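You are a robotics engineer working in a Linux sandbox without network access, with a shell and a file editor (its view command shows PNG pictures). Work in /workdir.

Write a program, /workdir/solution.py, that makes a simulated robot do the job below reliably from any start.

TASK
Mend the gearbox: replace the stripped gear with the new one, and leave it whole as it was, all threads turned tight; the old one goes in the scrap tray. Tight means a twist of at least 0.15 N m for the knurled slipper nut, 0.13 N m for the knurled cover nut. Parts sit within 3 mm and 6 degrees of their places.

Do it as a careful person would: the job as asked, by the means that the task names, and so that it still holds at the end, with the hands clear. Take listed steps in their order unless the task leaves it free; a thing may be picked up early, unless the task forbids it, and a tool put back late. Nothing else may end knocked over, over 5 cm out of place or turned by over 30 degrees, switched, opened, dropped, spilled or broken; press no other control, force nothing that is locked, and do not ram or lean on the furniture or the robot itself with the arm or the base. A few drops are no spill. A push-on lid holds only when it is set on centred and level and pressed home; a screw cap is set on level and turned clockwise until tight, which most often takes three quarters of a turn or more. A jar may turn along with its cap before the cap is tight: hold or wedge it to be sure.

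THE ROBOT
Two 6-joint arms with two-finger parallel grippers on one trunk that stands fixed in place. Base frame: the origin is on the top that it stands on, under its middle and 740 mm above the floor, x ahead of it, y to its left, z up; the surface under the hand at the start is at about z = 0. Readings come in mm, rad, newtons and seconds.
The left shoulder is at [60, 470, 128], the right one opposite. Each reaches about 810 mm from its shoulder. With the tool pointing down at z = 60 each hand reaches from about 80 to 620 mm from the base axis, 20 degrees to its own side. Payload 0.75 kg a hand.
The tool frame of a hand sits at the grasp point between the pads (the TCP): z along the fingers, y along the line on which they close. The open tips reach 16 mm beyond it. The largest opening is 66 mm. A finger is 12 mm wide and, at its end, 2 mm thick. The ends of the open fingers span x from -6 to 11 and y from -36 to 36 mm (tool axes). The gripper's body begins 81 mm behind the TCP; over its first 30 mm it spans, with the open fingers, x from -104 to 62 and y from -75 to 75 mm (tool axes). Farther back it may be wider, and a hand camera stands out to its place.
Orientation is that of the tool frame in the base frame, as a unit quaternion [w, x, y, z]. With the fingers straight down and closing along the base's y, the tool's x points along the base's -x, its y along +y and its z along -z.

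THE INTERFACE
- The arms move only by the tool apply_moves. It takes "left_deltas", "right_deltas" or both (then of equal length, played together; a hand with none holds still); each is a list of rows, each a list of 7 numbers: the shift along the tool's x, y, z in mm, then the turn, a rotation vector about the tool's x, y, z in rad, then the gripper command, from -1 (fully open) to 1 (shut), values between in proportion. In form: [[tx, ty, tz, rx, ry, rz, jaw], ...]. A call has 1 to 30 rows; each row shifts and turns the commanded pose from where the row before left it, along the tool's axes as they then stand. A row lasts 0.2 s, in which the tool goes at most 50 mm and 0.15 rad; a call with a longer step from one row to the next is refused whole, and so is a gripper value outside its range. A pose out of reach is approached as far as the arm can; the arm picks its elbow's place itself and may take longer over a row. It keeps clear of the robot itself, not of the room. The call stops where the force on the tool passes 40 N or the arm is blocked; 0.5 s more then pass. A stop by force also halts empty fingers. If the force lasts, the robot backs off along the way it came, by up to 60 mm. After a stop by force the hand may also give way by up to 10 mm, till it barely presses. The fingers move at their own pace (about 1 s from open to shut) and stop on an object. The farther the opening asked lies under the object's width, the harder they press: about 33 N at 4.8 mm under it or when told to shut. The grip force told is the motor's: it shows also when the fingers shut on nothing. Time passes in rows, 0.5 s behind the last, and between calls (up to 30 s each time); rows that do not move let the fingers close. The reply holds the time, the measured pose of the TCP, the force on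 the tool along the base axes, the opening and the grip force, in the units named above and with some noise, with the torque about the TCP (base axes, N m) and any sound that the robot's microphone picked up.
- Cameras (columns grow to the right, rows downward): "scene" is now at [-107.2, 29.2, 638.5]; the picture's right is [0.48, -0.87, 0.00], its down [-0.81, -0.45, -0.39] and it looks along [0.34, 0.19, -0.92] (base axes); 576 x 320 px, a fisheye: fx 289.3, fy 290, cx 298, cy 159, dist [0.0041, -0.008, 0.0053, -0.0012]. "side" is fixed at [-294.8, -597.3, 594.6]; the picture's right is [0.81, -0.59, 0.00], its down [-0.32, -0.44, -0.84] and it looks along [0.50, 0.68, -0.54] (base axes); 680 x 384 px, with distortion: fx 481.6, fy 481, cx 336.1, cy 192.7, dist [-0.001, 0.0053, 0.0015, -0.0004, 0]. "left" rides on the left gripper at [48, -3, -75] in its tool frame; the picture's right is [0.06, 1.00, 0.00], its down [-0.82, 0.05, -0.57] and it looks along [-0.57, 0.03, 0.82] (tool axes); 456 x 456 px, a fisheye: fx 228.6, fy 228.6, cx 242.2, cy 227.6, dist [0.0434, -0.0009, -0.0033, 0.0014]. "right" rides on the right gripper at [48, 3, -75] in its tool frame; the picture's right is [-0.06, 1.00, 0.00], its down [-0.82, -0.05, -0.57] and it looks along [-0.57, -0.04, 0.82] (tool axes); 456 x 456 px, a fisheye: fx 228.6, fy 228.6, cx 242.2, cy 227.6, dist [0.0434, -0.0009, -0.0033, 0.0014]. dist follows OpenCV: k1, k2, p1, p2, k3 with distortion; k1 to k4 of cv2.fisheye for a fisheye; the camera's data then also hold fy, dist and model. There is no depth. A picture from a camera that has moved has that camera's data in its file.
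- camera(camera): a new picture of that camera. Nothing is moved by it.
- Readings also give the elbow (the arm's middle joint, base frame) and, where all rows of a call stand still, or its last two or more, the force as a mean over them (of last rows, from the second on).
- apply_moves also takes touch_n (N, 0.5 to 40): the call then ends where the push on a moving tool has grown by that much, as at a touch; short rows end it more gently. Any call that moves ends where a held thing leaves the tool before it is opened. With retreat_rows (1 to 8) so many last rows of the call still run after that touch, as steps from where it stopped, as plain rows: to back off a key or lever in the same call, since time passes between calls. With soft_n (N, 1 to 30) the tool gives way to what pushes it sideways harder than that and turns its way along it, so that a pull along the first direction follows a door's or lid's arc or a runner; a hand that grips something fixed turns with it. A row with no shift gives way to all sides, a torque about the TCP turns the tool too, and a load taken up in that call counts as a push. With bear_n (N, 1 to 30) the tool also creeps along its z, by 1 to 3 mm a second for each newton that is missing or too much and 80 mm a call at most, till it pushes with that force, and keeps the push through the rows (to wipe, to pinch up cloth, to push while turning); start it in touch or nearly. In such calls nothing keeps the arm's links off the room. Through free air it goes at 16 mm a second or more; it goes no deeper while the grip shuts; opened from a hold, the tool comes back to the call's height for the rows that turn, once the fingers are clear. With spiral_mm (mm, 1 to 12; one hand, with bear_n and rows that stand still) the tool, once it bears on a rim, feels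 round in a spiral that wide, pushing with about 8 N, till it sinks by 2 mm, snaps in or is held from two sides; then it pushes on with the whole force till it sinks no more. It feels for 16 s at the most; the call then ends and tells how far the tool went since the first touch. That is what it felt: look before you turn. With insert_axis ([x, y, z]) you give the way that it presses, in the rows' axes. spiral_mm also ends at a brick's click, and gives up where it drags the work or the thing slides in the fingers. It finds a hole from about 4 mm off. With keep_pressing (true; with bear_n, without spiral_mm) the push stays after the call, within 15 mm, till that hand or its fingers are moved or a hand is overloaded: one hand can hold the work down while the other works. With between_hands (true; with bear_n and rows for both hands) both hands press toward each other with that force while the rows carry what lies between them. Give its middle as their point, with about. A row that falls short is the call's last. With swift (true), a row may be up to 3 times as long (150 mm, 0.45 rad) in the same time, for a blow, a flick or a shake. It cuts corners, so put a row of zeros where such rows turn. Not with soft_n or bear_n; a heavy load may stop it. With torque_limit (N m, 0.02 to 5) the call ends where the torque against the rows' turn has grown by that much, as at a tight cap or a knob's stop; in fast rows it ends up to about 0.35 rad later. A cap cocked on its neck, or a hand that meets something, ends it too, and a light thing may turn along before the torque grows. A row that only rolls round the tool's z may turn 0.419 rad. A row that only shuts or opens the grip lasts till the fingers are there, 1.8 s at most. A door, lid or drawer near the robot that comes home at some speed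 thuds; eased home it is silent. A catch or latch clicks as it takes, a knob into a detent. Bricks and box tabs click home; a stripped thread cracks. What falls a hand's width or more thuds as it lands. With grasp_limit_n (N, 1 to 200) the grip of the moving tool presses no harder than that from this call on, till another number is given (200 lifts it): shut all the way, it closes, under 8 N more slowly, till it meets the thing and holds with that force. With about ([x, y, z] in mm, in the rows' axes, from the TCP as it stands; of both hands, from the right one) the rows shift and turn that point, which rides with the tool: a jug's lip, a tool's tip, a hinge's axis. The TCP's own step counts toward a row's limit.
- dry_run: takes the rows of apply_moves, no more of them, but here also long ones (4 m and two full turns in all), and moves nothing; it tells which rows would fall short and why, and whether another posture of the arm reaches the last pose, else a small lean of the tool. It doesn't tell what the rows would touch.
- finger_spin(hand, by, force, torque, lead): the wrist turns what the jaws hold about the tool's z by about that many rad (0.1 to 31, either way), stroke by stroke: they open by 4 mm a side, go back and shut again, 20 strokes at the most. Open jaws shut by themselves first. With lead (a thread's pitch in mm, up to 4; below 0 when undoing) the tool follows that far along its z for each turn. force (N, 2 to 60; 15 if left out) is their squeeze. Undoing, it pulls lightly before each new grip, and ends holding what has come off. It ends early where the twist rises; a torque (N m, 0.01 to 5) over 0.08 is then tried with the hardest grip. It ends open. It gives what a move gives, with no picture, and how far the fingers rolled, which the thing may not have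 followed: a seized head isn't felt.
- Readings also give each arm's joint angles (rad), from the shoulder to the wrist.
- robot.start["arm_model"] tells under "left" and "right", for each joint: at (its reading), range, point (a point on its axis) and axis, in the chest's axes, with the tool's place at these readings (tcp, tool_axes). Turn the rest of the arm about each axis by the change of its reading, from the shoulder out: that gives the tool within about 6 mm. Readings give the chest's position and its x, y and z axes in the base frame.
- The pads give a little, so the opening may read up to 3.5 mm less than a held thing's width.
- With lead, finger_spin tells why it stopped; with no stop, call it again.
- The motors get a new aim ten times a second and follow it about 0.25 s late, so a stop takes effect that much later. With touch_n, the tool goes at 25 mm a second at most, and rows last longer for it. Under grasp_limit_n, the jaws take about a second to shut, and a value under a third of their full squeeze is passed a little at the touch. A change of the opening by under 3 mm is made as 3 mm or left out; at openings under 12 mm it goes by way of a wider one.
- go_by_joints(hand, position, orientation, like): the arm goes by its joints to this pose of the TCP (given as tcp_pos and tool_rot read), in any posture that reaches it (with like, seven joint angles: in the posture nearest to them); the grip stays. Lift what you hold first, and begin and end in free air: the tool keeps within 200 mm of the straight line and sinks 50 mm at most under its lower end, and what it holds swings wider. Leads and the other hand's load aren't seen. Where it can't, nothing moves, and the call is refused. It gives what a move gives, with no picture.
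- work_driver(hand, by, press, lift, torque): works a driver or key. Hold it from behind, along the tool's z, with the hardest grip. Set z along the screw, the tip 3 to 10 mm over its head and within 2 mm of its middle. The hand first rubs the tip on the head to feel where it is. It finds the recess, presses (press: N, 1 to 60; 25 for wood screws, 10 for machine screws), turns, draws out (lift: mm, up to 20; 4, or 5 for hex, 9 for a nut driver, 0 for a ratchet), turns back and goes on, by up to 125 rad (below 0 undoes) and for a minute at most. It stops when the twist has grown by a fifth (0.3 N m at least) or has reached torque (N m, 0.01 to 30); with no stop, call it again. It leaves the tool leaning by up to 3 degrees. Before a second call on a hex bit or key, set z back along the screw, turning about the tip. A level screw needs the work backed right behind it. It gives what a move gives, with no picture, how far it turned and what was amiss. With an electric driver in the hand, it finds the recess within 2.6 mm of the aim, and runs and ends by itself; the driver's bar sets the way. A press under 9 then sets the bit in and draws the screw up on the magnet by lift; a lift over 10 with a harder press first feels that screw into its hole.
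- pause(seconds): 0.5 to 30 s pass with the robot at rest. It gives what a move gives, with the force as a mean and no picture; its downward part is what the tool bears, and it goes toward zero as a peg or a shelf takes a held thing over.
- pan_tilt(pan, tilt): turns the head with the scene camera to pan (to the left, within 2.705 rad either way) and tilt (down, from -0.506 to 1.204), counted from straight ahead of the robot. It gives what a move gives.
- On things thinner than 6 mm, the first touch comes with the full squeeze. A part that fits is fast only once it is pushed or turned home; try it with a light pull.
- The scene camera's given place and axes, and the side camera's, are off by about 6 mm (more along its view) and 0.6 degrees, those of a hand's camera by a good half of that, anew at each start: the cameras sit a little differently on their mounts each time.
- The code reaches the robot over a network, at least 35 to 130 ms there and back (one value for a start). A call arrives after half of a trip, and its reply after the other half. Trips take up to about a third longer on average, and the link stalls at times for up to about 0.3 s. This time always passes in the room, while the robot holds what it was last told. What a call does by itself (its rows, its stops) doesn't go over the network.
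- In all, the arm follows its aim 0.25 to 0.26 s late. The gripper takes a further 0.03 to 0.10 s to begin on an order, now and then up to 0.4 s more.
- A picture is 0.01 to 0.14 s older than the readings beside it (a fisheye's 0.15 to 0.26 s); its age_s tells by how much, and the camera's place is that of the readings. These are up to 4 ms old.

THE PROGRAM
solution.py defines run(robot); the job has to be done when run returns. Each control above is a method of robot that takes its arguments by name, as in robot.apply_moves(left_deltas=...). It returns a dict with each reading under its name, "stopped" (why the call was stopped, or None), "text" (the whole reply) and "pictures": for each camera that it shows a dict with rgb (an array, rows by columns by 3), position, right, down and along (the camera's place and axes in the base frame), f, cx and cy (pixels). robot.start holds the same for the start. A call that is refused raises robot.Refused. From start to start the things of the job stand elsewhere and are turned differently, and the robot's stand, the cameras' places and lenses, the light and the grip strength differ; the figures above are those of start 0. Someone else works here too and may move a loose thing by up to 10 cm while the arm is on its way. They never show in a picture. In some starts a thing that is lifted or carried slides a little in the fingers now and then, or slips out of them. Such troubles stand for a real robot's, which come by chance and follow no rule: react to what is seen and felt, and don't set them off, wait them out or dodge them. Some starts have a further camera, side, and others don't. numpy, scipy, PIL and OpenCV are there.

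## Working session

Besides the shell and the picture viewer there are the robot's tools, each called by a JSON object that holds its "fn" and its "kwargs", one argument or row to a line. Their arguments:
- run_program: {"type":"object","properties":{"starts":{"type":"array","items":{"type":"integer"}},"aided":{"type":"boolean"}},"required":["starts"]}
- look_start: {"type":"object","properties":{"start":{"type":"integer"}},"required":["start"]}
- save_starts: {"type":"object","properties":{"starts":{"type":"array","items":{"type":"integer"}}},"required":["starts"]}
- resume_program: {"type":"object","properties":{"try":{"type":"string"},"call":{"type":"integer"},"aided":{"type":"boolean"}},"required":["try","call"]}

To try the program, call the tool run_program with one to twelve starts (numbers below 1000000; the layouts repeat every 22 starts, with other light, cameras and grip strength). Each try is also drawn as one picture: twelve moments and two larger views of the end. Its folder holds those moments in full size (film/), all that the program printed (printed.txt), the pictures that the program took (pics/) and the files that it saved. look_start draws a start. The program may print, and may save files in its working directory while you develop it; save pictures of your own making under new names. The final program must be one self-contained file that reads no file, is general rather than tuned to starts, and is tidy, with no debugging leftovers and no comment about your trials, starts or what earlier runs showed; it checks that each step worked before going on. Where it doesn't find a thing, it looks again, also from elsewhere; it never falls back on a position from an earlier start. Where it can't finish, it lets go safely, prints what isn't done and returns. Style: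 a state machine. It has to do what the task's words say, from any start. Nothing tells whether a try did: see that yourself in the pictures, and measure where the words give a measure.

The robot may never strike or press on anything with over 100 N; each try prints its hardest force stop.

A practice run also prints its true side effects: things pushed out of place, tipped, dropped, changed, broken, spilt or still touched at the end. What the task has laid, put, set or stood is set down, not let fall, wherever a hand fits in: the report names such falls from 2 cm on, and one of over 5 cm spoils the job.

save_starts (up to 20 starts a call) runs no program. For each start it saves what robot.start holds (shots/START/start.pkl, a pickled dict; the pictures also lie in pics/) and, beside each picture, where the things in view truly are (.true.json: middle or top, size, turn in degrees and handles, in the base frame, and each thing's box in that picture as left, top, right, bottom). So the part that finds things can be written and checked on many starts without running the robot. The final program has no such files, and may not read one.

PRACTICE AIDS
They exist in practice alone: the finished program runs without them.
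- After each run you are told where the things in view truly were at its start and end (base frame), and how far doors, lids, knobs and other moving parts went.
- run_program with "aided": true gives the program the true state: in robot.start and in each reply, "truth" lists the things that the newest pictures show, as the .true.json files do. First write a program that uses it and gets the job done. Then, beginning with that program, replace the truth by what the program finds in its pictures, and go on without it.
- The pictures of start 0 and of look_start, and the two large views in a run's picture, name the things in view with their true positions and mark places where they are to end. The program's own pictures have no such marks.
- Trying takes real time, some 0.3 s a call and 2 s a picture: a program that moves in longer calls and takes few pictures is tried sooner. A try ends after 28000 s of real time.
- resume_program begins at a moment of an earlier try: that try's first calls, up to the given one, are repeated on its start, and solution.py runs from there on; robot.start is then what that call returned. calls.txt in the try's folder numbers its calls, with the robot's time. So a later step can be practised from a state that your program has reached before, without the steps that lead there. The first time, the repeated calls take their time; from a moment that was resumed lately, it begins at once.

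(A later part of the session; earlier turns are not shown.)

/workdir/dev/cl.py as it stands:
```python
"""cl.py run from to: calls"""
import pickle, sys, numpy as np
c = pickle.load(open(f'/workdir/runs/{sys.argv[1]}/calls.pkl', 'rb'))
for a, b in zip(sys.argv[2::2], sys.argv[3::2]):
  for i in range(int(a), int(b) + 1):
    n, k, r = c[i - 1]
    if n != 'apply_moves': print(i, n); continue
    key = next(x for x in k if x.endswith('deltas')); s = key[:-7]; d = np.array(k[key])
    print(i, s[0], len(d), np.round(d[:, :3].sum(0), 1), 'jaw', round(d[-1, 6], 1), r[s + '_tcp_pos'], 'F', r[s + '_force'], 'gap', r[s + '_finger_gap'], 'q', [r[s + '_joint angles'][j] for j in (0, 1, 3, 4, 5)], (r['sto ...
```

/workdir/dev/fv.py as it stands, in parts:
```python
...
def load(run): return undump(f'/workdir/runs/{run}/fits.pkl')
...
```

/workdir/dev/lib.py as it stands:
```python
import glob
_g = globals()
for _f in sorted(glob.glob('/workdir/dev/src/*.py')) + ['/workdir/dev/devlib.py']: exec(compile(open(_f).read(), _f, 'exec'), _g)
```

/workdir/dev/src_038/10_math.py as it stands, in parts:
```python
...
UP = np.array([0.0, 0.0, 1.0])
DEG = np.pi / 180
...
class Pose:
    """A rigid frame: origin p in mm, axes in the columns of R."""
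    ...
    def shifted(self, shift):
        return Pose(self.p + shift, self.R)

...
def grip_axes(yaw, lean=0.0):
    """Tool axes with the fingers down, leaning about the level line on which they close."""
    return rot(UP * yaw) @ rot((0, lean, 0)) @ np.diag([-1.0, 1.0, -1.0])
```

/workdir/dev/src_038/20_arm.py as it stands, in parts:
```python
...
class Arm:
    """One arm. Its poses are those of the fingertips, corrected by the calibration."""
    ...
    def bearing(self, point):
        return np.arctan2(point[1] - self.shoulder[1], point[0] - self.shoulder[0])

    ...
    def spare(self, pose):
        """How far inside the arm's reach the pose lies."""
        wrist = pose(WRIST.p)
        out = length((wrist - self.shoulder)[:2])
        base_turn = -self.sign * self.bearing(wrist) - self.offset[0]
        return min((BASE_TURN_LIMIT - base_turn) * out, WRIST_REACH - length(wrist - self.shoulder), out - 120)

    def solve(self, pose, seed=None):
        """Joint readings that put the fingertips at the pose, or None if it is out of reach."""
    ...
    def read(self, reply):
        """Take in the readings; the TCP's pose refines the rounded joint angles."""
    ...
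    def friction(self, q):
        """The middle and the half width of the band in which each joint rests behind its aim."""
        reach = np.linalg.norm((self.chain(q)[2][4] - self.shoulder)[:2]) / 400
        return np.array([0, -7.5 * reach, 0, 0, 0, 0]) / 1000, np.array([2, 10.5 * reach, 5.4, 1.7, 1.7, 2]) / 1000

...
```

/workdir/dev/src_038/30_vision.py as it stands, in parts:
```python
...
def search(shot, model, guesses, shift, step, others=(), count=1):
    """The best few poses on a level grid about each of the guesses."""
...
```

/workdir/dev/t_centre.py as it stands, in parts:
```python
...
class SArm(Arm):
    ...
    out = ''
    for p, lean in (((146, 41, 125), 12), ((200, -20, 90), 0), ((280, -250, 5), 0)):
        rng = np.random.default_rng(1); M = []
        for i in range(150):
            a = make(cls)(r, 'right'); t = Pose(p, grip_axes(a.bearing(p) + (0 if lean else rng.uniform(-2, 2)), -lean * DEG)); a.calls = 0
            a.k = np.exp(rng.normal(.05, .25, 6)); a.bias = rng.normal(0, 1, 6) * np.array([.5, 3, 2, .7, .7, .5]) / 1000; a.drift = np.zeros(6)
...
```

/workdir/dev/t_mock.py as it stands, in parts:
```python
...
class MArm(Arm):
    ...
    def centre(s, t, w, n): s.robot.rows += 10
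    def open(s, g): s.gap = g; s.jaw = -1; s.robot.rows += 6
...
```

```bash
cd /workdir/dev; cp -r src src_039; sed -i 's/-lean \* DEG)); a.calls/lean * DEG)); a.calls/' t_centre.py; cat > /tmp/q.py <<'E'
exec(open('lib.py').read())
class R: pass
r = R(); r.start = pickle.load(open('/workdir/shots/0/start.pkl', 'rb')); a = Arm(r, 'right')
for lean in (-12, 0, 12):
    t = Pose((146, 41, 125), grip_axes(a.bearing((146, 41)), lean * DEG)); print(lean, a.spare(t), a.spare(t.shifted(UP * 12)), a.solve(t))
E
OMP_NUM_THREADS=1 python /tmp/q.py
```

```text
-12 -35.23266865867978 -35.23266865867978 None
0 -38.56273061577514 -38.56273061577514 None
12 -41.884700481230794 -41.884700481230794 None
```

```bash
cd /workdir/dev; cat > /tmp/q.py <<'E'
exec(open('lib.py').read())
class R: pass
r = R(); r.start = pickle.load(open('/workdir/shots/0/start.pkl', 'rb')); a = Arm(r, 'right')
for p in ((220, 60, 125), (240, 70, 125), (260,70,125)):
  for lean in (-12, 0, 12):
    t = Pose(p, grip_axes(a.bearing(p), lean * DEG)); print(p, lean, a.spare(t), a.spare(t.shifted(UP * 12)), a.solve(t))
E
OMP_NUM_THREADS=1 python /tmp/q.py; grep -n "grasp felt" ../runs/039_start35/log.txt | head -50 | cut -c1-120
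```

```text
(220, 60, 125) -12 26.78000896898977 26.78000896898977 [ 1.28  0.57  1.04  0.    1.32 -0.  ]
(220, 60, 125) 0 0.44481187119765764 -3.95364996567298 [ 1.28  0.83  0.57  0.    1.75 -0.  ]
(220, 60, 125) 12 -39.90977259580973 -43.932716262896975 None
(240, 70, 125) -12 29.342376652258963 24.809616711062404 [ 1.25  0.64  0.92  0.    1.37 -0.  ]
(240, 70, 125) 0 -14.134337579972225 -18.428441638366394 None
(240, 70, 125) 12 -54.65914657718997 -58.59145081899146 None
(260, 70, 125) -12 23.167404992055936 18.683125340001652 [ 1.22  0.67  0.86  0.    1.4  -0.  ]
(260, 70, 125) 0 -20.357928487804543 -24.608971905641738 None
(260, 70, 125) 12 -60.9519975294138 -64.84685784124133 None
29:  61     grasp felt 0.0 miss [0.2 -0.1 0.9 -0.0 -0.1 0.1] gap 18.9 33.2
32:  71     grasp felt 0.0 miss [0.3 0.4 1.3 0.1 -0.0 0.1] gap 18.9 33.0
35:  77     grasp felt 0.0 miss [-1.2 -0.3 -0.2 -0.0 0.2 0.2] gap 18.9 32.6
38:  83     grasp felt 0.0 miss [0.8 0.5 2.2 0.1 -0.1 -0.1] gap 18.9 17.5
41:  90     grasp felt 0.0 miss [0.1 0.3 -0.8 0.1 0.0 -0.2] gap 18.9 18.1
44: 102     grasp felt 0.0 miss [-1.1 -0.7 -0.9 -0.1 0.3 -0.1] gap 18.9 18.1
47: 109     grasp felt 0.0 miss [-0.8 0.0 1.5 -0.0 0.3 0.2] gap 18.9 18.3
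50: 115     grasp felt 0.0 miss [0.0 -0.2 2.9 -0.0 0.1 -0.1] gap 18.9 17.6
53: 121     grasp felt 0.0 miss [0.2 0.1 -0.3 0.1 0.0 0.3] gap 18.9 18.0
56: 128     grasp felt 0.0 miss [0.5 0.6 0.6 0.0 -0.1 -0.1] gap 18.9 17.8
59: 139     grasp felt 0.0 miss [-0.1 0.1 -0.9 -0.0 0.2 -0.0] gap 18.9 17.9
62: 145     grasp felt 0.0 miss [-0.2 0.0 1.3 0.2 0.0 -0.3] gap 18.9 18.0
65: 153     grasp felt 0.0 miss [-0.3 -0.3 -0.6 -0.2 0.2 0.1] gap 19.2 17.6
68: 162     grasp felt 0.0 miss [1.0 0.6 -0.4 0.1 -0.2 0.2] gap 19.2 18.6
71: 170     grasp felt 0.0 miss [-0.4 0.2 3.1 -0.0 -0.1 0.2] gap 19.2 17.3
74: 182     grasp felt 0.0 miss [0.7 0.4 -0.5 0.1 -0.1 0.1] gap 18.9 19.4
77: 194     grasp felt 0.0 miss [0.1 0.2 2.6 0.4 0.1 0.2] gap 18.9 17.7
80: 203     grasp felt 0.0 miss [0.6 0.6 0.1 0.1 -0.1 -0.1] gap 18.9 19.0
83: 215     grasp felt 0.0 miss [0.7 0.8 0.2 0.4 0.1 -0.4] gap 18.9 18.5
86: 221     grasp felt 0.0 miss [-0.5 -0.2 -0.8 -0.2 0.1 -0.1] gap 18.9 18.0
89: 233     grasp felt 0.0 miss [-1.2 -0.3 3.2 -0.1 0.3 -0.0] gap 18.9 17.7
92: 243     grasp felt 0.0 miss [0.5 0.2 -0.8 -0.0 -0.0 -0.1] gap 18.9 17.2
95: 252     grasp felt 0.0 miss [0.2 0.0 -0.7 0.1 0.1 0.0] gap 18.9 18.2
98: 258     grasp felt 0.0 miss [0.2 0.0 -0.0 -0.1 0.1 0.1] gap 18.9 17.5
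101: 264     grasp felt 0.0 miss [0.4 -0.1 -0.3 -0.1 -0.2 -0.1] gap 19.2 17.8
104: 270     grasp felt 0.0 miss [0.0 0.2 -0.9 0.0 -0.1 0.4] gap 19.2 19.2
107: 282     grasp felt 0.0 miss [-0.2 0.3 -1.3 0.2 0.2 -0.1] gap 18.9 19.4
110: 291     grasp felt 0.0 miss [-0.3 0.1 2.0 0.0 -0.1 -0.4] gap 18.9 18.3
113: 298     grasp felt 0.0 miss [-0.1 0.1 0.8 0.1 0.0 -0.0] gap 18.9 19.5
116: 308     grasp felt 0.0 miss [-0.3 -0.0 -1.4 -0.0 0.0 -0.2] gap 18.9 18.6
119: 317     grasp felt 0.0 miss [0.7 0.2 1.1 0.1 0.3 -0.3] gap 18.9 18.4
122: 324     grasp felt 0.0 miss [-0.4 0.1 -0.8 0.3 0.0 0.1] gap 18.9 17.7
125: 336     grasp felt 0.0 miss [0.4 0.2 0.4 0.5 0.1 -0.1] gap 18.9 17.5
128: 344     grasp felt 0.0 miss [0.5 0.3 0.1 0.2 0.1 -0.2] gap 18.9 18.7
131: 350     grasp felt 0.0 miss [-0.4 0.0 0.0 -0.1 -0.0 -0.0] gap 18.9 17.9
134: 362     grasp felt 0.0 miss [0.6 0.3 -1.3 -0.0 -0.0 -0.2] gap 18.9 17.7
137: 368     grasp felt 0.0 miss [-0.5 0.1 -0.1 0.1 -0.0 -0.2] gap 19.2 18.1
140: 375     grasp felt 0.0 miss [0.7 0.4 1.3 0.3 -0.3 0.0] gap 19.2 19.6
143: 383     grasp felt 0.0 miss [-1.0 -0.4 -2.4 -0.0 0.0 -0.0] gap 18.9 18.8
146: 389     grasp felt 0.0 miss [0.0 0.3 -0.7 0.0 -0.1 0.1] gap 19.2 17.6
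149: 396     grasp felt 0.0 miss [-0.6 0.2 0.2 -0.0 0.0 -0.2] gap 18.9 18.2
164: 418     grasp felt 0.0 miss [-0.0 0.6 -0.5 0.1 0.0 0.1] gap 32.2 32.8
176: 435     grasp felt 0.0 miss [-0.2 -0.0 -0.3 0.1 0.1 0.2] gap 21.8 32.9
179: 443     grasp felt 0.0 miss [-0.3 0.3 1.0 -0.0 -0.1 0.2] gap 21.5 33.2
182: 449     grasp felt 0.0 miss [-0.8 0.6 0.5 0.0 0.1 -0.1] gap 21.8 17.1
185: 458     grasp felt 0.0 miss [-0.3 0.6 2.0 0.4 -0.0 -0.2] gap 22.2 17.8
188: 467     grasp felt 0.0 miss [0.2 0.1 0.4 -0.1 -0.2 -0.1] gap 21.8 18.7
191: 476     grasp felt 0.0 miss [-0.1 0.4 4.6 0.6 -0.3 -0.2] gap 21.5 17.8
194: 483     grasp felt 0.0 miss [-0.5 0.5 1.1 0.1 0.0 -0.2] gap 22.2 18.1
197: 489     grasp felt 0.0 miss [0.1 0.2 1.0 0.2 -0.1 -0.1] gap 21.8 17.4
```

```bash
cd /workdir/dev; sed -i 's/((146, 41, 125), 12)/((240, 70, 125), -9)/' t_centre.py; time OMP_NUM_THREADS=1 python t_centre.py
```

```text
old           0.9  | q0.8 xy 0.8 z 5.5 6.7 o 0.6 n 2.6 | q1.4 xy 0.9 z 4.1 5.6 o 0.5 n 2.5 | q2.2 xy 0.9 z 1.2 2.2 o 0.3 n 1.1
old           0.6  | q0.8 xy 0.8 z 5.7 7.1 o 0.6 n 3.1 | q1.4 xy 1.0 z 3.6 4.7 o 0.4 n 2.6 | q2.2 xy 1.6 z 1.8 2.8 o 0.4 n 2.2
new.5         0.9  | q0.8 xy 0.8 z 4.4 6.0 o 0.4 n 1.4 | q1.4 xy 0.9 z 3.4 4.5 o 0.4 n 1.7 | q2.2 xy 1.3 z 1.1 2.6 o 0.3 n 1.2
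new.5         0.6  | q0.8 xy 0.9 z 4.4 6.2 o 0.4 n 2.1 | q1.4 xy 1.0 z 3.3 5.5 o 0.4 n 1.9 | q2.2 xy 1.4 z 1.6 2.1 o 0.3 n 1.4
new.35        0.9  | q0.8 xy 0.8 z 5.1 7.1 o 0.5 n 2.2 | q1.4 xy 1.1 z 4.2 5.2 o 0.5 n 2.5 | q2.2 xy 1.6 z 1.3 2.7 o 0.4 n 1.4
new.35        0.6  | q0.8 xy 0.8 z 4.3 6.8 o 0.4 n 2.0 | q1.4 xy 1.3 z 3.6 5.7 o 0.5 n 2.0 | q2.2 xy 1.5 z 1.6 2.2 o 0.3 n 1.5
new.35 o.008  0.9  | q0.8 xy 0.8 z 4.6 6.9 o 0.4 n 1.9 | q1.4 xy 1.2 z 4.2 5.4 o 0.4 n 2.3 | q2.2 xy 1.7 z 1.7 2.7 o 0.3 n 1.5
new.35 o.008  0.6  | q0.8 xy 0.8 z 5.2 7.8 o 0.5 n 2.1 | q1.4 xy 1.2 z 3.8 5.7 o 0.5 n 2.1 | q2.2 xy 1.5 z 1.5 2.3 o 0.3 n 1.6
new.35 o.02   0.9  | q0.8 xy 0.8 z 4.5 6.9 o 0.4 n 1.4 | q1.4 xy 0.9 z 3.5 5.2 o 0.4 n 1.7 | q2.2 xy 1.2 z 1.1 2.8 o 0.3 n 1.1
new.35 o.02   0.6  | q0.8 xy 0.6 z 3.6 6.7 o 0.4 n 1.7 | q1.4 xy 1.1 z 4.2 5.8 o 0.5 n 2.1 | q2.2 xy 1.4 z 1.5 2.3 o 0.3 n 1.5
new.35 d.25   0.9  | q0.8 xy 0.9 z 5.3 7.6 o 0.5 n 2.2 | q1.4 xy 1.2 z 3.9 5.8 o 0.4 n 2.3 | q2.2 xy 1.6 z 1.5 2.7 o 0.3 n 1.4
new.35 d.25   0.6  | q0.8 xy 0.8 z 5.0 7.8 o 0.5 n 2.2 | q1.4 xy 1.1 z 3.6 5.8 o 0.4 n 2.0 | q2.2 xy 1.5 z 1.7 2.4 o 0.3 n 1.7
real	0m34.485s
user	0m33.675s
sys	0m0.067s
```

```bash
cd /workdir/dev; cat > t_centre2.py <<'E'
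src = open('t_centre.py').read(); exec(src.split("for name, cls in")[0])
def old2(k):
    class New:
        def go(s, t, w):
            fr = s.friction
            s.true_friction = fr
            def f(q): a, b = fr(q); return a, b * np.array([1, k, 1, 1, 1, 1])
            s.friction = f; Arm.centre(s, t, w, 6); del s.friction
    return New
def send(s, aims, **o):
    s.calls += 1; kk = np.exp(rng.normal(0, NOISE, 6))
    for a in aims:
        sag, band = Arm.friction(s, s.q); rest = a + s.drift - sag + s.bias; band = band * s.k * kk
        s.q = np.clip(s.q, rest - band, rest + band); s.aim = a
    s.drift = s.drift + rng.normal(0, 2e-4, 6); return True
SArm.send = send
for NOISE in (.05, .12):
  exec("for name, cls in (('old', Old), ('k.85', old2(.85)), ('k.7', old2(.7)), ('k.55', old2(.55))):" + src.split(".25))):")[1])
E
time OMP_NUM_THREADS=1 python t_centre2.py; python cl.py 039_start35 186 192 225 234
```

```text
old           0.9  | q0.8 xy 0.7 z 3.3 6.1 o 0.4 n 1.5 | q1.4 xy 0.8 z 3.2 4.4 o 0.4 n 1.4 | q2.2 xy 1.0 z 1.1 1.7 o 0.3 n 1.0
old           0.6  | q0.8 xy 0.6 z 3.8 6.2 o 0.4 n 1.9 | q1.4 xy 0.6 z 3.0 4.0 o 0.4 n 1.8 | q2.2 xy 1.3 z 1.1 2.1 o 0.2 n 1.6
k.85          0.9  | q0.8 xy 0.8 z 1.6 3.9 o 0.2 n 1.3 | q1.4 xy 0.8 z 1.2 3.0 o 0.2 n 1.3 | q2.2 xy 0.9 z 1.1 1.4 o 0.2 n 0.9
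k.85          0.6  | q0.8 xy 0.6 z 1.4 4.3 o 0.2 n 1.8 | q1.4 xy 0.9 z 1.2 2.3 o 0.2 n 1.8 | q2.2 xy 1.1 z 1.0 1.7 o 0.2 n 1.4
k.7           0.9  | q0.8 xy 0.8 z 1.1 1.4 o 0.2 n 1.4 | q1.4 xy 0.8 z 1.1 1.9 o 0.2 n 1.3 | q2.2 xy 0.9 z 1.1 1.3 o 0.2 n 0.9
k.7           0.6  | q0.8 xy 0.5 z 1.2 3.0 o 0.2 n 1.9 | q1.4 xy 0.7 z 1.2 2.3 o 0.2 n 1.6 | q2.2 xy 1.2 z 1.0 1.2 o 0.2 n 1.6
k.55          0.9  | q0.8 xy 0.8 z 1.2 1.4 o 0.2 n 1.8 | q1.4 xy 0.7 z 1.1 1.9 o 0.2 n 1.5 | q2.2 xy 0.9 z 1.1 1.2 o 0.2 n 0.9
k.55          0.6  | q0.8 xy 0.6 z 1.1 1.6 o 0.2 n 2.3 | q1.4 xy 0.7 z 1.1 1.4 o 0.2 n 1.8 | q2.2 xy 1.3 z 1.1 1.6 o 0.2 n 1.6
old           0.9  | q0.8 xy 0.8 z 3.3 4.7 o 0.3 n 1.7 | q1.4 xy 0.9 z 2.8 4.3 o 0.3 n 1.7 | q2.2 xy 0.9 z 1.3 2.1 o 0.3 n 1.1
old           0.6  | q0.8 xy 0.5 z 2.9 5.8 o 0.3 n 2.0 | q1.4 xy 0.6 z 2.5 4.2 o 0.3 n 1.9 | q2.2 xy 1.4 z 1.2 2.2 o 0.3 n 1.5
k.85          0.9  | q0.8 xy 0.7 z 1.2 3.5 o 0.2 n 1.3 | q1.4 xy 0.8 z 1.3 3.4 o 0.2 n 1.4 | q2.2 xy 0.9 z 1.1 1.2 o 0.2 n 1.0
k.85          0.6  | q0.8 xy 0.6 z 1.7 3.3 o 0.2 n 1.9 | q1.4 xy 0.6 z 1.8 4.5 o 0.2 n 1.9 | q2.2 xy 1.0 z 1.1 1.2 o 0.2 n 1.6
k.7           0.9  | q0.8 xy 0.8 z 1.2 3.1 o 0.2 n 1.8 | q1.4 xy 0.8 z 1.1 3.7 o 0.2 n 1.4 | q2.2 xy 0.8 z 1.1 2.2 o 0.2 n 1.0
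k.7           0.6  | q0.8 xy 0.6 z 1.4 3.0 o 0.2 n 1.9 | q1.4 xy 0.6 z 1.2 2.0 o 0.2 n 1.8 | q2.2 xy 1.0 z 1.1 1.6 o 0.2 n 1.4
k.55          0.9  | q0.8 xy 0.8 z 1.4 2.2 o 0.2 n 2.0 | q1.4 xy 0.8 z 1.1 1.8 o 0.2 n 1.5 | q2.2 xy 0.8 z 1.1 1.2 o 0.2 n 0.9
k.55          0.6  | q0.8 xy 0.6 z 1.7 2.5 o 0.2 n 2.4 | q1.4 xy 0.8 z 1.1 2.3 o 0.2 n 1.9 | q2.2 xy 0.7 z 1.1 1.9 o 0.2 n 1.4
186 camera
187 r 4 [ 1.9 -0.7 -0.6] jaw 0.1 [399.0, -3.1, 124.7] F [-3.8, -5.1, -2.4] gap 28.9 q [0.979, 0.74, 0.792, -0.106, 1.456] 
188 r 4 [0.2 0.  1.4] jaw 0.1 [399.2, -2.1, 124.6] F [-1.3, -3.7, -1.0] gap 28.9 q [0.979, 0.744, 0.787, -0.103, 1.456] 
189 r 4 [ 1.  -0.2  1.2] jaw 0.1 [398.4, -3.3, 119.6] F [2.9, 4.1, -0.2] gap 28.9 q [0.979, 0.749, 0.794, -0.103, 1.456] 
190 r 4 [-0.6  0.1 -2.4] jaw 0.1 [398.3, -2.3, 120.6] F [5.6, 7.7, 1.1] gap 28.9 q [0.979, 0.747, 0.792, -0.101, 1.454] 
191 r 4 [-0.6 -0.3 -1.7] jaw 0.1 [399.4, -3.7, 122.7] F [-1.9, -2.9, -1.8] gap 28.9 q [0.976, 0.74, 0.798, -0.099, 1.452] 
192 r 4 [0.8 0.6 1.2] jaw 0.1 [399.7, -3.0, 121.5] F [4.7, 5.7, 1.2] gap 28.9 q [0.976, 0.745, 0.794, -0.099, 1.45] 
225 camera
226 r 4 [ 0.1 -0.6  0.9] jaw 0.1 [398.0, -3.1, 127.0] F [-6.9, -10.6, -3.5] gap 28.9 q [0.981, 0.74, 0.785, -0.106, 1.466] 
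227 r 4 [-0.1 -0.1  2.7] jaw 0.1 [398.3, -2.1, 120.6] F [4.5, 7.2, 2.7] gap 28.9 q [0.981, 0.744, 0.801, -0.106, 1.445] 
228 r 4 [-0.3 -0.7 -2.2] jaw 0.1 [399.9, -3.0, 124.3] F [4.8, 7.3, 2.8] gap 28.9 q [0.977, 0.742, 0.791, -0.106, 1.454] 
229 r 4 [0.7 0.6 0.3] jaw 0.1 [399.0, -3.7, 123.8] F [2.8, 4.8, 1.5] gap 28.9 q [0.977, 0.742, 0.791, -0.105, 1.459] 
230 r 4 [0.1 0.8 0.1] jaw 0.1 [399.2, -1.6, 120.5] F [7.2, 10.9, 1.6] gap 28.9 q [0.979, 0.754, 0.78, -0.105, 1.459] 
231 r 4 [ 0.5 -0.5 -2.2] jaw 0.1 [397.8, -2.7, 116.4] F [11.5, 16.3, 1.5] gap 28.9 q [0.979, 0.747, 0.806, -0.101, 1.443] 
232 r 4 [-1.  -1.  -5.1] jaw 0.1 [397.7, -2.3, 124.9] F [9.1, 13.3, 1.9] gap 28.9 q [0.979, 0.744, 0.782, -0.099, 1.464] 
233 r 1 [0. 0. 0.] jaw 1.0 [397.7, -3.1, 126.6] F [7.5, 12.1, 5.6] gap 18.9 q [0.979, 0.742, 0.782, -0.101, 1.468] 
234 r 9 [-0.1 -3.2 -1.3] jaw 1.0 [398.9, -4.7, 126.1] F [-2.8, -3.0, -2.4] gap 18.9 q [0.923, 0.738, 0.787, 0.054, 1.466] 
real	0m43.118s
user	0m42.113s
sys	0m0.065s
```

```bash
cd /workdir/dev; sed -e 's/np.array(\[1, k, 1, 1, 1, 1\])/k/' -e "s/(.05, .12)/(.1,)/" -e "s/('k.55', old2(.55))/('k.77', old2(.77)), ('k23', old2(np.array([1,.7,.7,1,1,1])))/" t_centre2.py > /tmp/t3.py; OMP_NUM_THREADS=1 python /tmp/t3.py
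```

```text
old           0.9  | q0.8 xy 0.7 z 3.3 5.3 o 0.3 n 2.0 | q1.4 xy 0.8 z 3.0 4.7 o 0.4 n 1.5 | q2.2 xy 0.9 z 1.1 1.8 o 0.3 n 1.0
old           0.6  | q0.8 xy 0.6 z 3.1 5.9 o 0.3 n 2.0 | q1.4 xy 0.8 z 3.6 5.2 o 0.4 n 2.2 | q2.2 xy 1.3 z 1.2 2.2 o 0.2 n 1.5
k.85          0.9  | q0.8 xy 0.7 z 1.5 4.0 o 0.2 n 1.6 | q1.4 xy 0.8 z 1.2 3.2 o 0.2 n 1.3 | q2.2 xy 0.9 z 1.1 1.2 o 0.2 n 0.9
k.85          0.6  | q0.8 xy 0.5 z 1.3 4.3 o 0.2 n 1.6 | q1.4 xy 0.5 z 1.2 2.9 o 0.2 n 1.6 | q2.2 xy 0.6 z 1.1 1.2 o 0.2 n 1.2
k.7           0.9  | q0.8 xy 0.7 z 1.2 3.5 o 0.2 n 1.7 | q1.4 xy 0.8 z 1.2 1.6 o 0.2 n 1.3 | q2.2 xy 0.8 z 1.1 1.2 o 0.2 n 0.9
k.7           0.6  | q0.8 xy 0.6 z 1.2 1.8 o 0.2 n 1.8 | q1.4 xy 0.6 z 1.1 1.6 o 0.2 n 1.6 | q2.2 xy 0.6 z 1.0 1.2 o 0.2 n 1.4
k.77          0.9  | q0.8 xy 0.8 z 1.2 3.0 o 0.2 n 1.5 | q1.4 xy 0.8 z 1.1 1.8 o 0.2 n 1.3 | q2.2 xy 0.9 z 1.1 1.2 o 0.2 n 0.9
k.77          0.6  | q0.8 xy 0.5 z 1.2 3.2 o 0.2 n 1.6 | q1.4 xy 0.5 z 1.1 1.9 o 0.2 n 1.6 | q2.2 xy 0.6 z 1.1 1.2 o 0.2 n 1.2
k23           0.9  | q0.8 xy 0.7 z 1.2 2.1 o 0.2 n 1.6 | q1.4 xy 0.8 z 1.2 1.6 o 0.2 n 1.3 | q2.2 xy 0.8 z 1.1 1.2 o 0.2 n 0.9
k23           0.6  | q0.8 xy 0.6 z 1.2 2.9 o 0.2 n 1.9 | q1.4 xy 0.6 z 1.1 1.6 o 0.2 n 1.6 | q2.2 xy 0.6 z 1.0 1.2 o 0.2 n 1.3
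```

```bash
cd /workdir/runs; for r in 039_start38 039_start39; do echo "#### $r"; grep -E "==|held|!!|TROUBLE" $r/log.txt | grep -v -E "== (unscrew|screw_on)" | tr -s ' ' | cut -c1-170; done | head -170
```

```text
#### 039_start38
 0 == survey None t=0
 45 == find new gear t=97
 111 held 37/37 [-0.5 0.3 -0.0] [-3.0 0.3 4.0] tilt 2.3 gap 19.1 foot 147.1 T[184, 6] y-125 t2 z[148.0, 161.0]
 111 == set_down cover nut t=246
 113 held 35/37 [0.4 -0.2 0.0] [-2.7 0.0 4.0] tilt 1.7 gap 19.1 foot 26.3 T[235, 140] y-177 t0 z[27.0, 40.0]
 120 == take_off cover t=263
 129 held 59/67 [-0.2 0.0 0.2] [-4.5 0.5 53.5] tilt 1.4 gap 32.2 foot 139.2 T[169, 43] y-68 t0 z[139.0, 212.0]
 129 == set_down cover t=280
 131 held 60/67 [0.0 -0.0 -0.3] [-4.4 0.5 53.2] tilt 2.0 gap 32.2 foot 25.9 T[322, 288] y-23 t1 z[26.0, 99.0]
 260 held 37/37 [-0.8 0.2 -0.1] [-3.7 0.2 3.2] tilt 1.8 gap 21.4 foot 141.7 T[162, 60] y93 t2 z[142.0, 154.0]
 260 == set_down slipper nut t=504
 263 held 37/37 [0.4 -0.2 0.0] [-3.3 0.0 3.2] tilt 1.5 gap 21.4 foot 25.7 T[265, 87] y-62 t0 z[26.0, 38.0]
 270 == take_off collar t=524
 280 held 28/34 [-0.4 -0.3 -0.0] [-1.0 -0.1 -0.8] tilt 0.4 gap 19.1 foot 140.0 T[163, 59] y-68 t0 z[140.0, 147.0]
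 280 == set_down collar t=540
 282 held 31/35 [-0.2 0.3 -0.0] [-1.2 0.2 -0.8] tilt 0.2 gap 19.1 foot 25.1 T[279, 143] y-146 t1 z[25.0, 33.0]
 288 == take_off spring t=556
 299 held 18/19 [0.5 0.6 0.0] [-1.1 0.0 2.3] tilt 0.1 gap 13.8 foot 141.4 T[163, 61] y-69 t1 z[142.0, 155.0]
 299 == set_down spring t=575
 301 held 19/19 [-0.1 0.2 -0.0] [-1.2 0.2 2.3] tilt 0.4 gap 13.8 foot 26.7 T[281, 43] y-154 t1 z[27.0, 40.0]
 307 == take_off pressure plate t=590
 320 held 39/46 [-0.7 -0.6 -0.1] [-2.2 -0.1 3.2] tilt 0.3 gap 18.9 foot 141.0 T[163, 60] y-67 t1 z[142.0, 153.0]
 320 == set_down pressure plate t=614
 322 held 24/48 24/48 [1.8 0.1 0.1] [-0.4 0.0 3.3] tilt 1.2 gap 18.4 foot 25.2 T[330, 366] y-66 t0 z[22.0, 33.0]
 328 == take_off friction disc t=631
 340 held 38/44 [-0.2 -0.3 0.0] [-1.5 0.1 -1.0] tilt 0.6 gap 39.8 foot 140.2 T[162, 61] y-68 t0 z[140.0, 144.0]
 340 == set_down friction disc t=652
 342 held 44/44 [0.0 -0.0 0.0] [-1.5 0.0 -1.0] tilt 1.6 gap 39.3 foot 23.3 T[388, 324] y-64 t1 z[23.0, 28.0]
 349 == take_off stripped gear t=670
 359 held 67/70 [-0.1 0.3 -0.0] [-3.1 -0.1 1.9] tilt 0.5 gap 55.0 foot 140.0 T[163, 59] y-68 t0 z[140.0, 152.0]
 359 == set_down stripped gear t=692
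 361 held 60/70 [-0.2 0.1 -0.0] [-3.3 0.1 1.9] tilt 0.5 gap 55.0 foot 135.1 T[140, -208] y14 t1 z[135.0, 148.0]
 369 == pick_up new gear t=712
 379 held 53/65 [0.1 0.2 0.0] [-0.8 0.0 2.2] tilt 0.4 gap 54.5 foot 27.4 T[178, 324] y-89 t0 z[27.0, 39.0]
 379 == put_on new gear t=730
 381 held 58/65 [0.0 -0.2 -0.0] [-0.7 -0.2 2.2] tilt 0.8 gap 54.3 foot 137.8 T[162, 63] y-44 t1 z[137.0, 150.0]
 383 held 58/65 [-0.0 0.1 -0.0] [-0.8 -0.1 2.2] tilt 0.4 gap 54.3 foot 137.9 T[162, 61] y-43 t0 z[138.0, 150.0]
 397 == pick_up friction disc t=761
 408 held 44/44 [-0.2 -3.2 -0.0] [-2.3 0.1 0.1] tilt 0.4 gap 38.9 foot 18.3 T[385, 322] y-67 t0 z[20.0, 24.0]
 408 == put_on friction disc t=781
 409 !! 409 apply_moves stopped in row 21 (left hand): the held thing left the tool; the commanded pose is now the measured one ['stopped in row 21 (left hand): the held 
 409 TROUBLE stopped in row 21 (left hand): the held thing left the tool; the commanded pose is now the measured one
 409 == recover friction disc t=787
 412 == find friction disc t=791
 431 TROUBLE it is nowhere to be seen
 431 == recover friction disc t=838
 433 == look_round friction disc t=841
 436 == find friction disc t=847
 450 == pick_up friction disc t=884
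 450 TROUBLE no hand can take it there
 450 == recover friction disc t=884
 452 == pick_up friction disc t=890
 452 TROUBLE no hand can take it there
 452 == recover friction disc t=890
 454 == pick_up friction disc t=895
 454 TROUBLE no hand can take it there
 454 == recover friction disc t=895
 456 == pick_up friction disc t=900
 456 TROUBLE no hand can take it there
 456 == recover friction disc t=900
 458 == pick_up friction disc t=904
 458 TROUBLE no hand can take it there
 458 == give_up friction disc t=904
 458 == recover friction disc t=904
#### 039_start39
 0 == survey None t=0
 45 == find new gear t=95
 178 held 36/36 [0.2 -0.0 0.0] [-2.8 -0.0 4.3] tilt 1.7 gap 18.5 foot 146.9 T[171, -9] y-169 t2 z[147.0, 161.0]
 178 == set_down cover nut t=331
 180 held 36/36 [-0.5 -0.0 -0.0] [-3.3 -0.0 4.2] tilt 1.9 gap 18.5 foot 28.1 T[189, -96] y63 t0 z[28.0, 41.0]
 186 == take_off cover t=348
 197 held 37/42 [0.0 -0.9 -0.7] [-13.4 0.1 50.7] tilt 1.0 gap 31.4 foot 144.1 T[155, 24] y-64 t0 z[143.0, 216.0]
 197 == set_down cover t=380
 199 held 40/42 [-0.3 -0.4 0.3] [-13.7 -0.3 51.0] tilt 1.4 gap 31.4 foot 24.7 T[279, -213] y-64 t1 z[23.0, 96.0]
 446 held 26/37 26/37 [0.9 -0.1 0.2] [-3.7 -0.1 4.3] tilt 1.1 gap 21.4 foot 140.5 T[146, 40] y37 t1 z[139.0, 151.0]
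 446 == set_down slipper nut t=826
 448 held 27/37 27/37 [-0.0 0.1 0.0] [-3.7 -0.0 4.3] tilt 1.0 gap 21.4 foot 28.0 T[133, -97] y19 t1 z[27.0, 38.0]
 454 == take_off collar t=840
 466 held 23/34 23/34 [-0.6 0.2 -0.1] [-2.4 -0.2 1.8] tilt 0.5 gap 18.5 foot 138.9 T[146, 41] y-64 t1 z[139.0, 146.0]
 466 == set_down collar t=857
 468 held 23/34 23/34 [-0.1 -0.0 -0.0] [-2.5 -0.2 1.7] tilt 1.0 gap 18.5 foot 26.2 T[234, -261] y4 t0 z[26.0, 33.0]
 474 == take_off spring t=873
 489 held 19/19 [0.1 0.9 0.0] [-3.2 0.0 2.2] tilt 0.4 gap 13.5 foot 138.0 T[146, 41] y-61 t0 z[138.0, 151.0]
 489 == set_down spring t=898
 491 held 19/20 [-0.1 -0.3 -0.0] [-3.3 -0.3 2.2] tilt 1.4 gap 13.5 foot 23.9 T[202, -303] y-25 t1 z[24.0, 37.0]
 497 == take_off pressure plate t=915
 509 held 44/48 [-0.7 0.4 -0.2] [-2.9 0.0 3.9] tilt 0.5 gap 18.5 foot 140.9 T[147, 41] y-65 t1 z[141.0, 153.0]
 509 == set_down pressure plate t=936
 511 held 44/48 [-0.0 -0.0 -0.0] [-2.9 -0.0 3.9] tilt 0.7 gap 18.5 foot 24.7 T[357, -168] y-137 t1 z[24.0, 35.0]
 517 == take_off friction disc t=952
 527 held 41/44 [-0.7 0.1 -0.1] [-2.0 -0.2 -0.4] tilt 0.5 gap 38.6 foot 140.3 T[146, 40] y-65 t0 z[140.0, 145.0]
 527 == set_down friction disc t=971
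 529 held 44/44 [-0.0 0.0 0.0] [-2.0 -0.2 -0.4] tilt 1.1 gap 38.6 foot 24.5 T[258, -309] y-8 t0 z[24.0, 28.0]
 530 !! 530 apply_moves stopped in row 6 (right hand): the held thing left the tool; the commanded pose is now the measured one ['stopped in row 6 (right hand): the held 
 530 TROUBLE stopped in row 6 (right hand): the held thing left the tool; the commanded pose is now the measured one
 530 == recover friction disc t=979
 534 == find friction disc t=989
 537 == take_off stripped gear t=993
 546 !! 546 apply_moves stopped in row 5 (right hand): the held thing left the tool; the commanded pose is now the measured one ['stopped in row 5 (right hand): the held 
 546 TROUBLE stopped in row 5 (right hand): the held thing left the tool; the commanded pose is now the measured one
 546 == recover stripped gear t=1009
 549 == find stripped gear t=1016
 553 == take_off stripped gear t=1026
 567 !! 567 apply_moves stopped in row 7 (right hand): the held thing left the tool; the commanded pose is now the measured one ['stopped in row 7 (right hand): the held 
 567 TROUBLE stopped in row 7 (right hand): the held thing left the tool; the commanded pose is now the measured one
 567 == recover stripped gear t=1053
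 570 == find stripped gear t=1060
 574 == take_off stripped gear t=1070
 585 held 54/67 [0.6 -0.1 0.1] [-0.6 0.2 2.6] tilt 0.3 gap 54.8 foot 136.8 ASKEW T[147, 40] y-63 t0 z[134.0, 146.0]
 585 == set_down stripped gear t=1093
 587 held 48/67 47/67 [0.0 0.1 0.0] [-0.6 0.3 2.6] tilt 0.9 gap 54.8 foot 131.1 ASKEW T[143, -223] y26 t0 z[129.0, 141.0]
 595 == pick_up new gear t=1112
 606 held 59/67 [-0.1 -0.2 -0.0] [-2.6 0.1 3.6] tilt 0.3 gap 54.8 foot 26.7 T[164, 319] y-92 t0 z[27.0, 39.0]
 606 == put_on new gear t=1132
 608 held 65/67 [0.1 -0.1 0.0] [-2.5 0.0 3.6] tilt 0.6 gap 54.5 foot 139.0 T[149, 43] y-40 t1 z[139.0, 152.0]
 610 held 59/67 [-0.2 0.1 -0.1] [-2.7 0.1 3.6] tilt 0.3 gap 54.5 foot 138.4 T[144, 41] y-40 t0 z[139.0, 151.0]
 626 == pick_up friction disc t=1166
 640 held 43/45 [-0.1 0.6 -0.0] [-2.2 -0.1 1.0] tilt 0.6 gap 39.6 foot 20.5 T[258, -307] y-5 t0 z[20.0, 25.0]
 640 == put_on friction disc t=1190
 642 held 36/45 36/45 [-0.3 0.1 -0.0] [-2.5 0.0 0.9] tilt 1.2 gap 39.6 foot 144.9 T[147, 40] y-48 t1 z[144.0, 149.0]
 644 held 39/45 [-0.1 0.0 -0.0] [-2.5 0.1 0.9] tilt 0.7 gap 39.6 foot 137.5 T[147, 41] y-49 t1 z[138.0, 143.0]
 676 == pick_up pressure plate t=1249
 687 held 45/49 [-0.8 0.9 -0.2] [-2.0 0.0 4.3] tilt 0.5 gap 18.5 foot 20.0 T[357, -172] y-138 t1 z[20.0, 31.0]
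 687 == put_on pressure plate t=1268
 689 held 38/49 38/49 [0.1 -0.1 -0.0] [-1.9 -0.1 4.3] tilt 0.5 gap 18.5 foot 145.3 T[146, 40] y-67 t1 z[146.0, 157.0]
 691 held 40/49 [-0.0 0.1 -0.0] [-2.0 -0.0 4.3] tilt 0.6 gap 18.5 foot 137.8 T[145, 40] y-67 t0 z[139.0, 150.0]
 704 == pick_up spring t=1297
 707 TROUBLE it is not where it was
 707 == recover spring t=1303
 709 == find spring t=1310
 712 == pick_up spring t=1314
 721 held 20/20 [-0.0 0.5 -0.0] [-1.9 -0.0 3.3] tilt 0.1 gap 13.9 foot 20.3 T[272, -291] y-19 t0 z[20.0, 33.0]
 721 == put_on spring t=1328
 723 held 19/19 [0.0 0.3 0.0] [-1.8 0.2 3.3] tilt 0.3 gap 13.9 foot 145.6 T[145, 37] y-78 t1 z[144.0, 158.0]
 725 held 19/19 [-0.2 -0.1 -0.0] [-2.0 0.1 3.2] tilt 0.4 gap 13.9 foot 141.8 T[146, 40] y-78 t0 z[143.0, 156.0]
 740 == pick_up collar t=1359
 751 held 6/29 26/35 [-0.2 6.4 -0.0] [-2.4 -0.3 0.7] tilt 0.1 gap 18.8 foot 22.0 T[224, -260] y4 t0 z[22.0, 29.0]
 751 == put_on collar t=1378
 753 held 18/35 17/35 [0.4 0.1 0.1] [-2.0 -0.2 0.8] tilt 1.4 gap 18.8 foot 145.8 T[146, 42] y-50 t2 z[146.0, 154.0]
 755 held 19/35 19/35 [-0.1 0.4 -0.0] [-2.1 0.2 0.8] tilt 1.4 gap 18.8 foot 137.4 T[146, 41] y-50 t1 z[138.0, 145.0]
 765 == pick_up slipper nut t=1401
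 776 held 35/37 [-0.1 -0.6 -0.0] [-4.4 0.0 2.8] tilt 0.3 gap 21.4 foot 19.5 T[134, -99] y18 t1 z[19.0, 31.0]
 776 == put_on slipper nut t=1417
 778 held 27/37 27/37 [0.2 0.1 0.0] [-4.2 0.1 2.9] tilt 0.7 gap 21.4 foot 144.8 T[146, 39] y37 t0 z[145.0, 156.0]
 780 held 31/37 [-0.0 -0.2 -0.0] [-4.3 -0.1 2.9] tilt 0.6 gap 21.4 foot 138.9 T[146, 41] y37 t0 z[139.0, 150.0]
 994 !! 994 apply_moves stopped in row 11 (right hand): the held thing left the tool; the commanded pose is now the measured one ['stopped in row 11 (right hand): the hel
 994 ! turn_nut stopped in row 11 (right hand): the held thing left the tool; the commanded pose is now the measured one []
 994 TROUBLE stopped in row 11 (right hand): the held thing left the tool; the commanded pose is now the measured one
 994 == recover slipper nut t=1846
1038 !! 1038 apply_moves stopped in row 8 (right hand): the torque grew by the amount asked; the commanded pose is now the measured one ['stopped in row 8 (right hand): t
1081 == pick_up cover t=1970
1090 held 42/43 [-0.2 0.4 -0.9] [-14.3 -0.0 50.3] tilt 0.9 gap 31.4 foot 19.6 T[281, -210] y-64 t0 z[19.0, 91.0]
1090 == put_on cover t=1985
1092 held 37/43 [0.5 0.0 -0.7] [-13.8 -0.0 49.6] tilt 0.4 gap 31.4 foot 144.0 T[153, 23] y-64 t0 z[143.0, 216.0]
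1094 held 35/43 [0.1 0.2 -0.2] [-13.7 0.1 49.4] tilt 0.5 gap 31.4 foot 102.5 T[154, 26] y-64 t0 z[101.0, 174.0]
1113 == pick_up cover nut t=2026
1124 held 35/36 [-0.2 0.2 -0.0] [-4.0 -0.0 3.9] tilt 0.2 gap 18.5 foot 18.4 T[189, -99] y63 t1 z[19.0, 32.0]
1124 == put_on cover nut t=2043
1126 held 37/37 [-0.0 0.1 -0.0] [-4.0 0.1 3.9] tilt 0.7 gap 18.5 foot 145.3 T[169, -11] y-179 t1 z[146.0, 159.0]
1128 held 36/37 [0.0 0.1 -0.0] [-4.0 0.1 3.9] tilt 0.4 gap 18.5 foot 112.9 T[171, -11] y-178 t1 z[113.0, 127.0]
1253 !! 1253 apply_moves stopped in row 8 (right hand): the torque grew by the amount asked; the commanded pose is now the measured one ['stopped in row 8 (right hand): t
1275 == inspect None t=2308
1279 == finish stripped gear t=2315
```

```bash
cd /workdir/runs; python - <<'E'
import re, glob
for f in sorted(glob.glob('03[4-9]_*/log.txt')):
    st=None; prev=None; out=[]; n=0
    if f.startswith('038'): continue
    for l in open(f):
        m=re.search(r'== (\w+) (.*) t=(\d+)', l)
        if m:
            st=m.groups()
            if st[0] in('unscrew','take_off','pick_up'): prev=None; n+=1
        if 'left the tool' in l and '!!' in l: out.append(f'OUT({st[0][:4]} {st[1]} t{st[2]})')
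        m=re.search(r'held .* foot ([\d.-]+) .*z\[([\d.-]+),', l)
        if m:
            d=float(m[1])-float(m[2])
            if (prev is None and d>2.2) or (prev is not None and d-prev>1.9): out.append(f'{st[1]}:{d-(prev or 0):.1f}@{st[2]}')
            prev=d
    print(f[:-8], n, ' '.join(out))
E
```

```text
034_start10 0 OUT(surv None t0) OUT(reco cover nut t359) OUT(reco cover nut t496) OUT(reco cover nut t607) OUT(reco cover nut t730)
034_start13 0 OUT(surv None t0) OUT(reco cover nut t367) OUT(reco cover nut t653) OUT(reco cover nut t960) OUT(reco cover nut t1249)
034_start21 0 OUT(surv None t0) OUT(reco cover nut t237) OUT(reco cover nut t374) OUT(reco cover nut t605) OUT(reco cover nut t766)
035_start26 1 
035_start27 1 
035_start32 1 
035_start33 1 
035_start34 1 
035_start36 1 
035_start40 1 
035_start41 1 
035_start43 1 
035_start45 1 
035_start47 1 
035_start59 1 
036_start26 6 OUT(set_ pressure plate t610)
036_start27 21 
036_start32 22 spring:2.8@897 collar:3.7@986 collar:2.6@1016
036_start33 4 slipper nut:4.2@314 slipper nut:4.2@597 OUT(set_ slipper nut t653)
036_start34 2 OUT(reco cover t301)
036_start36 17 cover:2.2@1221
036_start40 18 cover:4.3@1442
036_start41 20 cover nut:3.0@106 collar:3.9@638 new gear:5.4@826 new gear:3.0@902 cover:2.8@1327 cover:2.9@1374 cover:4.2@1390 cover:2.1@1421
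036_start43 16 
036_start45 16 
036_start47 26 cover:2.8@1311 cover:2.9@1409 cover:4.5@1514 cover:4.4@1594 cover:3.0@1637
036_start59 17 cover:3.5@1212
037_start48 0 
037_start49 0 
037_start54 0 
037_start56 0 
037_start58 0 
037_start65 0 
037_start67 0 
037_start69 0 
037_start76 0 
037_start78 0 
037_start87 0 
037_start89 0 
039_start24 17 friction disc:2.1@848 pressure plate:2.3@1035 pressure plate:3.3@1046
039_start28 20 slipper nut:3.6@605 collar:2.1@640 friction disc:2.2@772 slipper nut:2.3@1176
039_start29 16 
039_start30 16 spring:2.3@1033
039_start31 16 slipper nut:4.3@726
039_start35 8 cover:2.9@655 pressure plate:3.3@1015
039_start38 15 pressure plate:4.2@614 OUT(put_ friction disc t781)
039_start39 19 OUT(set_ friction disc t971) OUT(take stripped gear t993) OUT(take stripped gear t1026) stripped gear:2.8@1070 OUT(scre slipper nut t1435)
039_start42 16 
039_start44 16 friction disc:7.8@766
039_start55 19 cover:2.3@1671
039_start70 18 collar:2.5@994
```

```bash
cd /workdir/dev; python - <<'E'
import json,glob
T={t['name']:t for f in glob.glob('/workdir/shots/0/pics/*.true.json') for t in json.load(open(f))['things']}
for k in ('ribbed board','new gear','scrap tray'): print(T[k])
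E
ls ../runs/039_start38/pics | head -30; cat pv.py
```

```text
{'name': 'ribbed board', 'centre': [115.0, 227.0, 7.0], 'size': [180.0, 120.0, 14.0], 'yaw': -89.0, 'tilt': 0, 'foot_top_z': [0.0, 14.0], 'box': [238, -45, 409, 42]}
{'name': 'new gear', 'centre': [114.0, 275.0, 12.0], 'size': [56.0, 56.0, 12.0], 'yaw': -89.0, 'tilt': 0, 'foot_top_z': [6.0, 18.0], 'box': [321, -38, 386, 11]}
{'name': 'scrap tray', 'centre': [100.0, -227.0, 14.0], 'size': [150.0, 110.0, 28.0], 'yaw': -106.0, 'tilt': 0, 'foot_top_z': [0.0, 28.0], 'box': [7, 1, 49, 52]}
000_left.json
000_left.png
000_right.json
000_right.png
000_scene.json
000_scene.png
000_side.json
000_side.png
005_scene.json
005_scene.png
007_left.json
007_left.png
010_left.json
010_left.png
013_left.json
013_left.png
016_left.json
016_left.png
018_left.json
018_left.png
021_left.json
021_left.png
023_left.json
023_left.png
026_left.json
026_left.png
029_left.json
029_left.png
031_left.json
031_left.png
"""pv.py run:n,n ... raw pictures side by side -> /tmp/s.png"""
exec(open('/workdir/dev/fv.py').read().split("if __name__")[0])
ims = []
for a in sys.argv[1:]:
    run, ns = a.split(':')
    for n in ns.split(','):
        im = np.array(Image.open(pics(run)[int(n)]).convert('RGB')); im = np.ascontiguousarray(cv2.resize(im, (456, 456)) if im.shape[0] != 456 else im)
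        cv2.putText(im, f'{run[4:]} {n}', (150, 440), 0, .5, (255, 255, 0), 1, cv2.LINE_AA); ims.append(im)
grid(ims, 3)
```

```bash
cd /workdir/dev; python pv.py 039_start38:16,18,370
```

```text
Traceback (most recent call last):
  File "/workdir/dev/pv.py", line 7, in <module>
    im = np.array(Image.open(pics(run)[int(n)]).convert('RGB')); im = np.ascontiguousarray(cv2.resize(im, (456, 456)) if im.shape[0] != 456 else im)
                             ~~~~~~~~~^^^^^^^^
KeyError: 370
```

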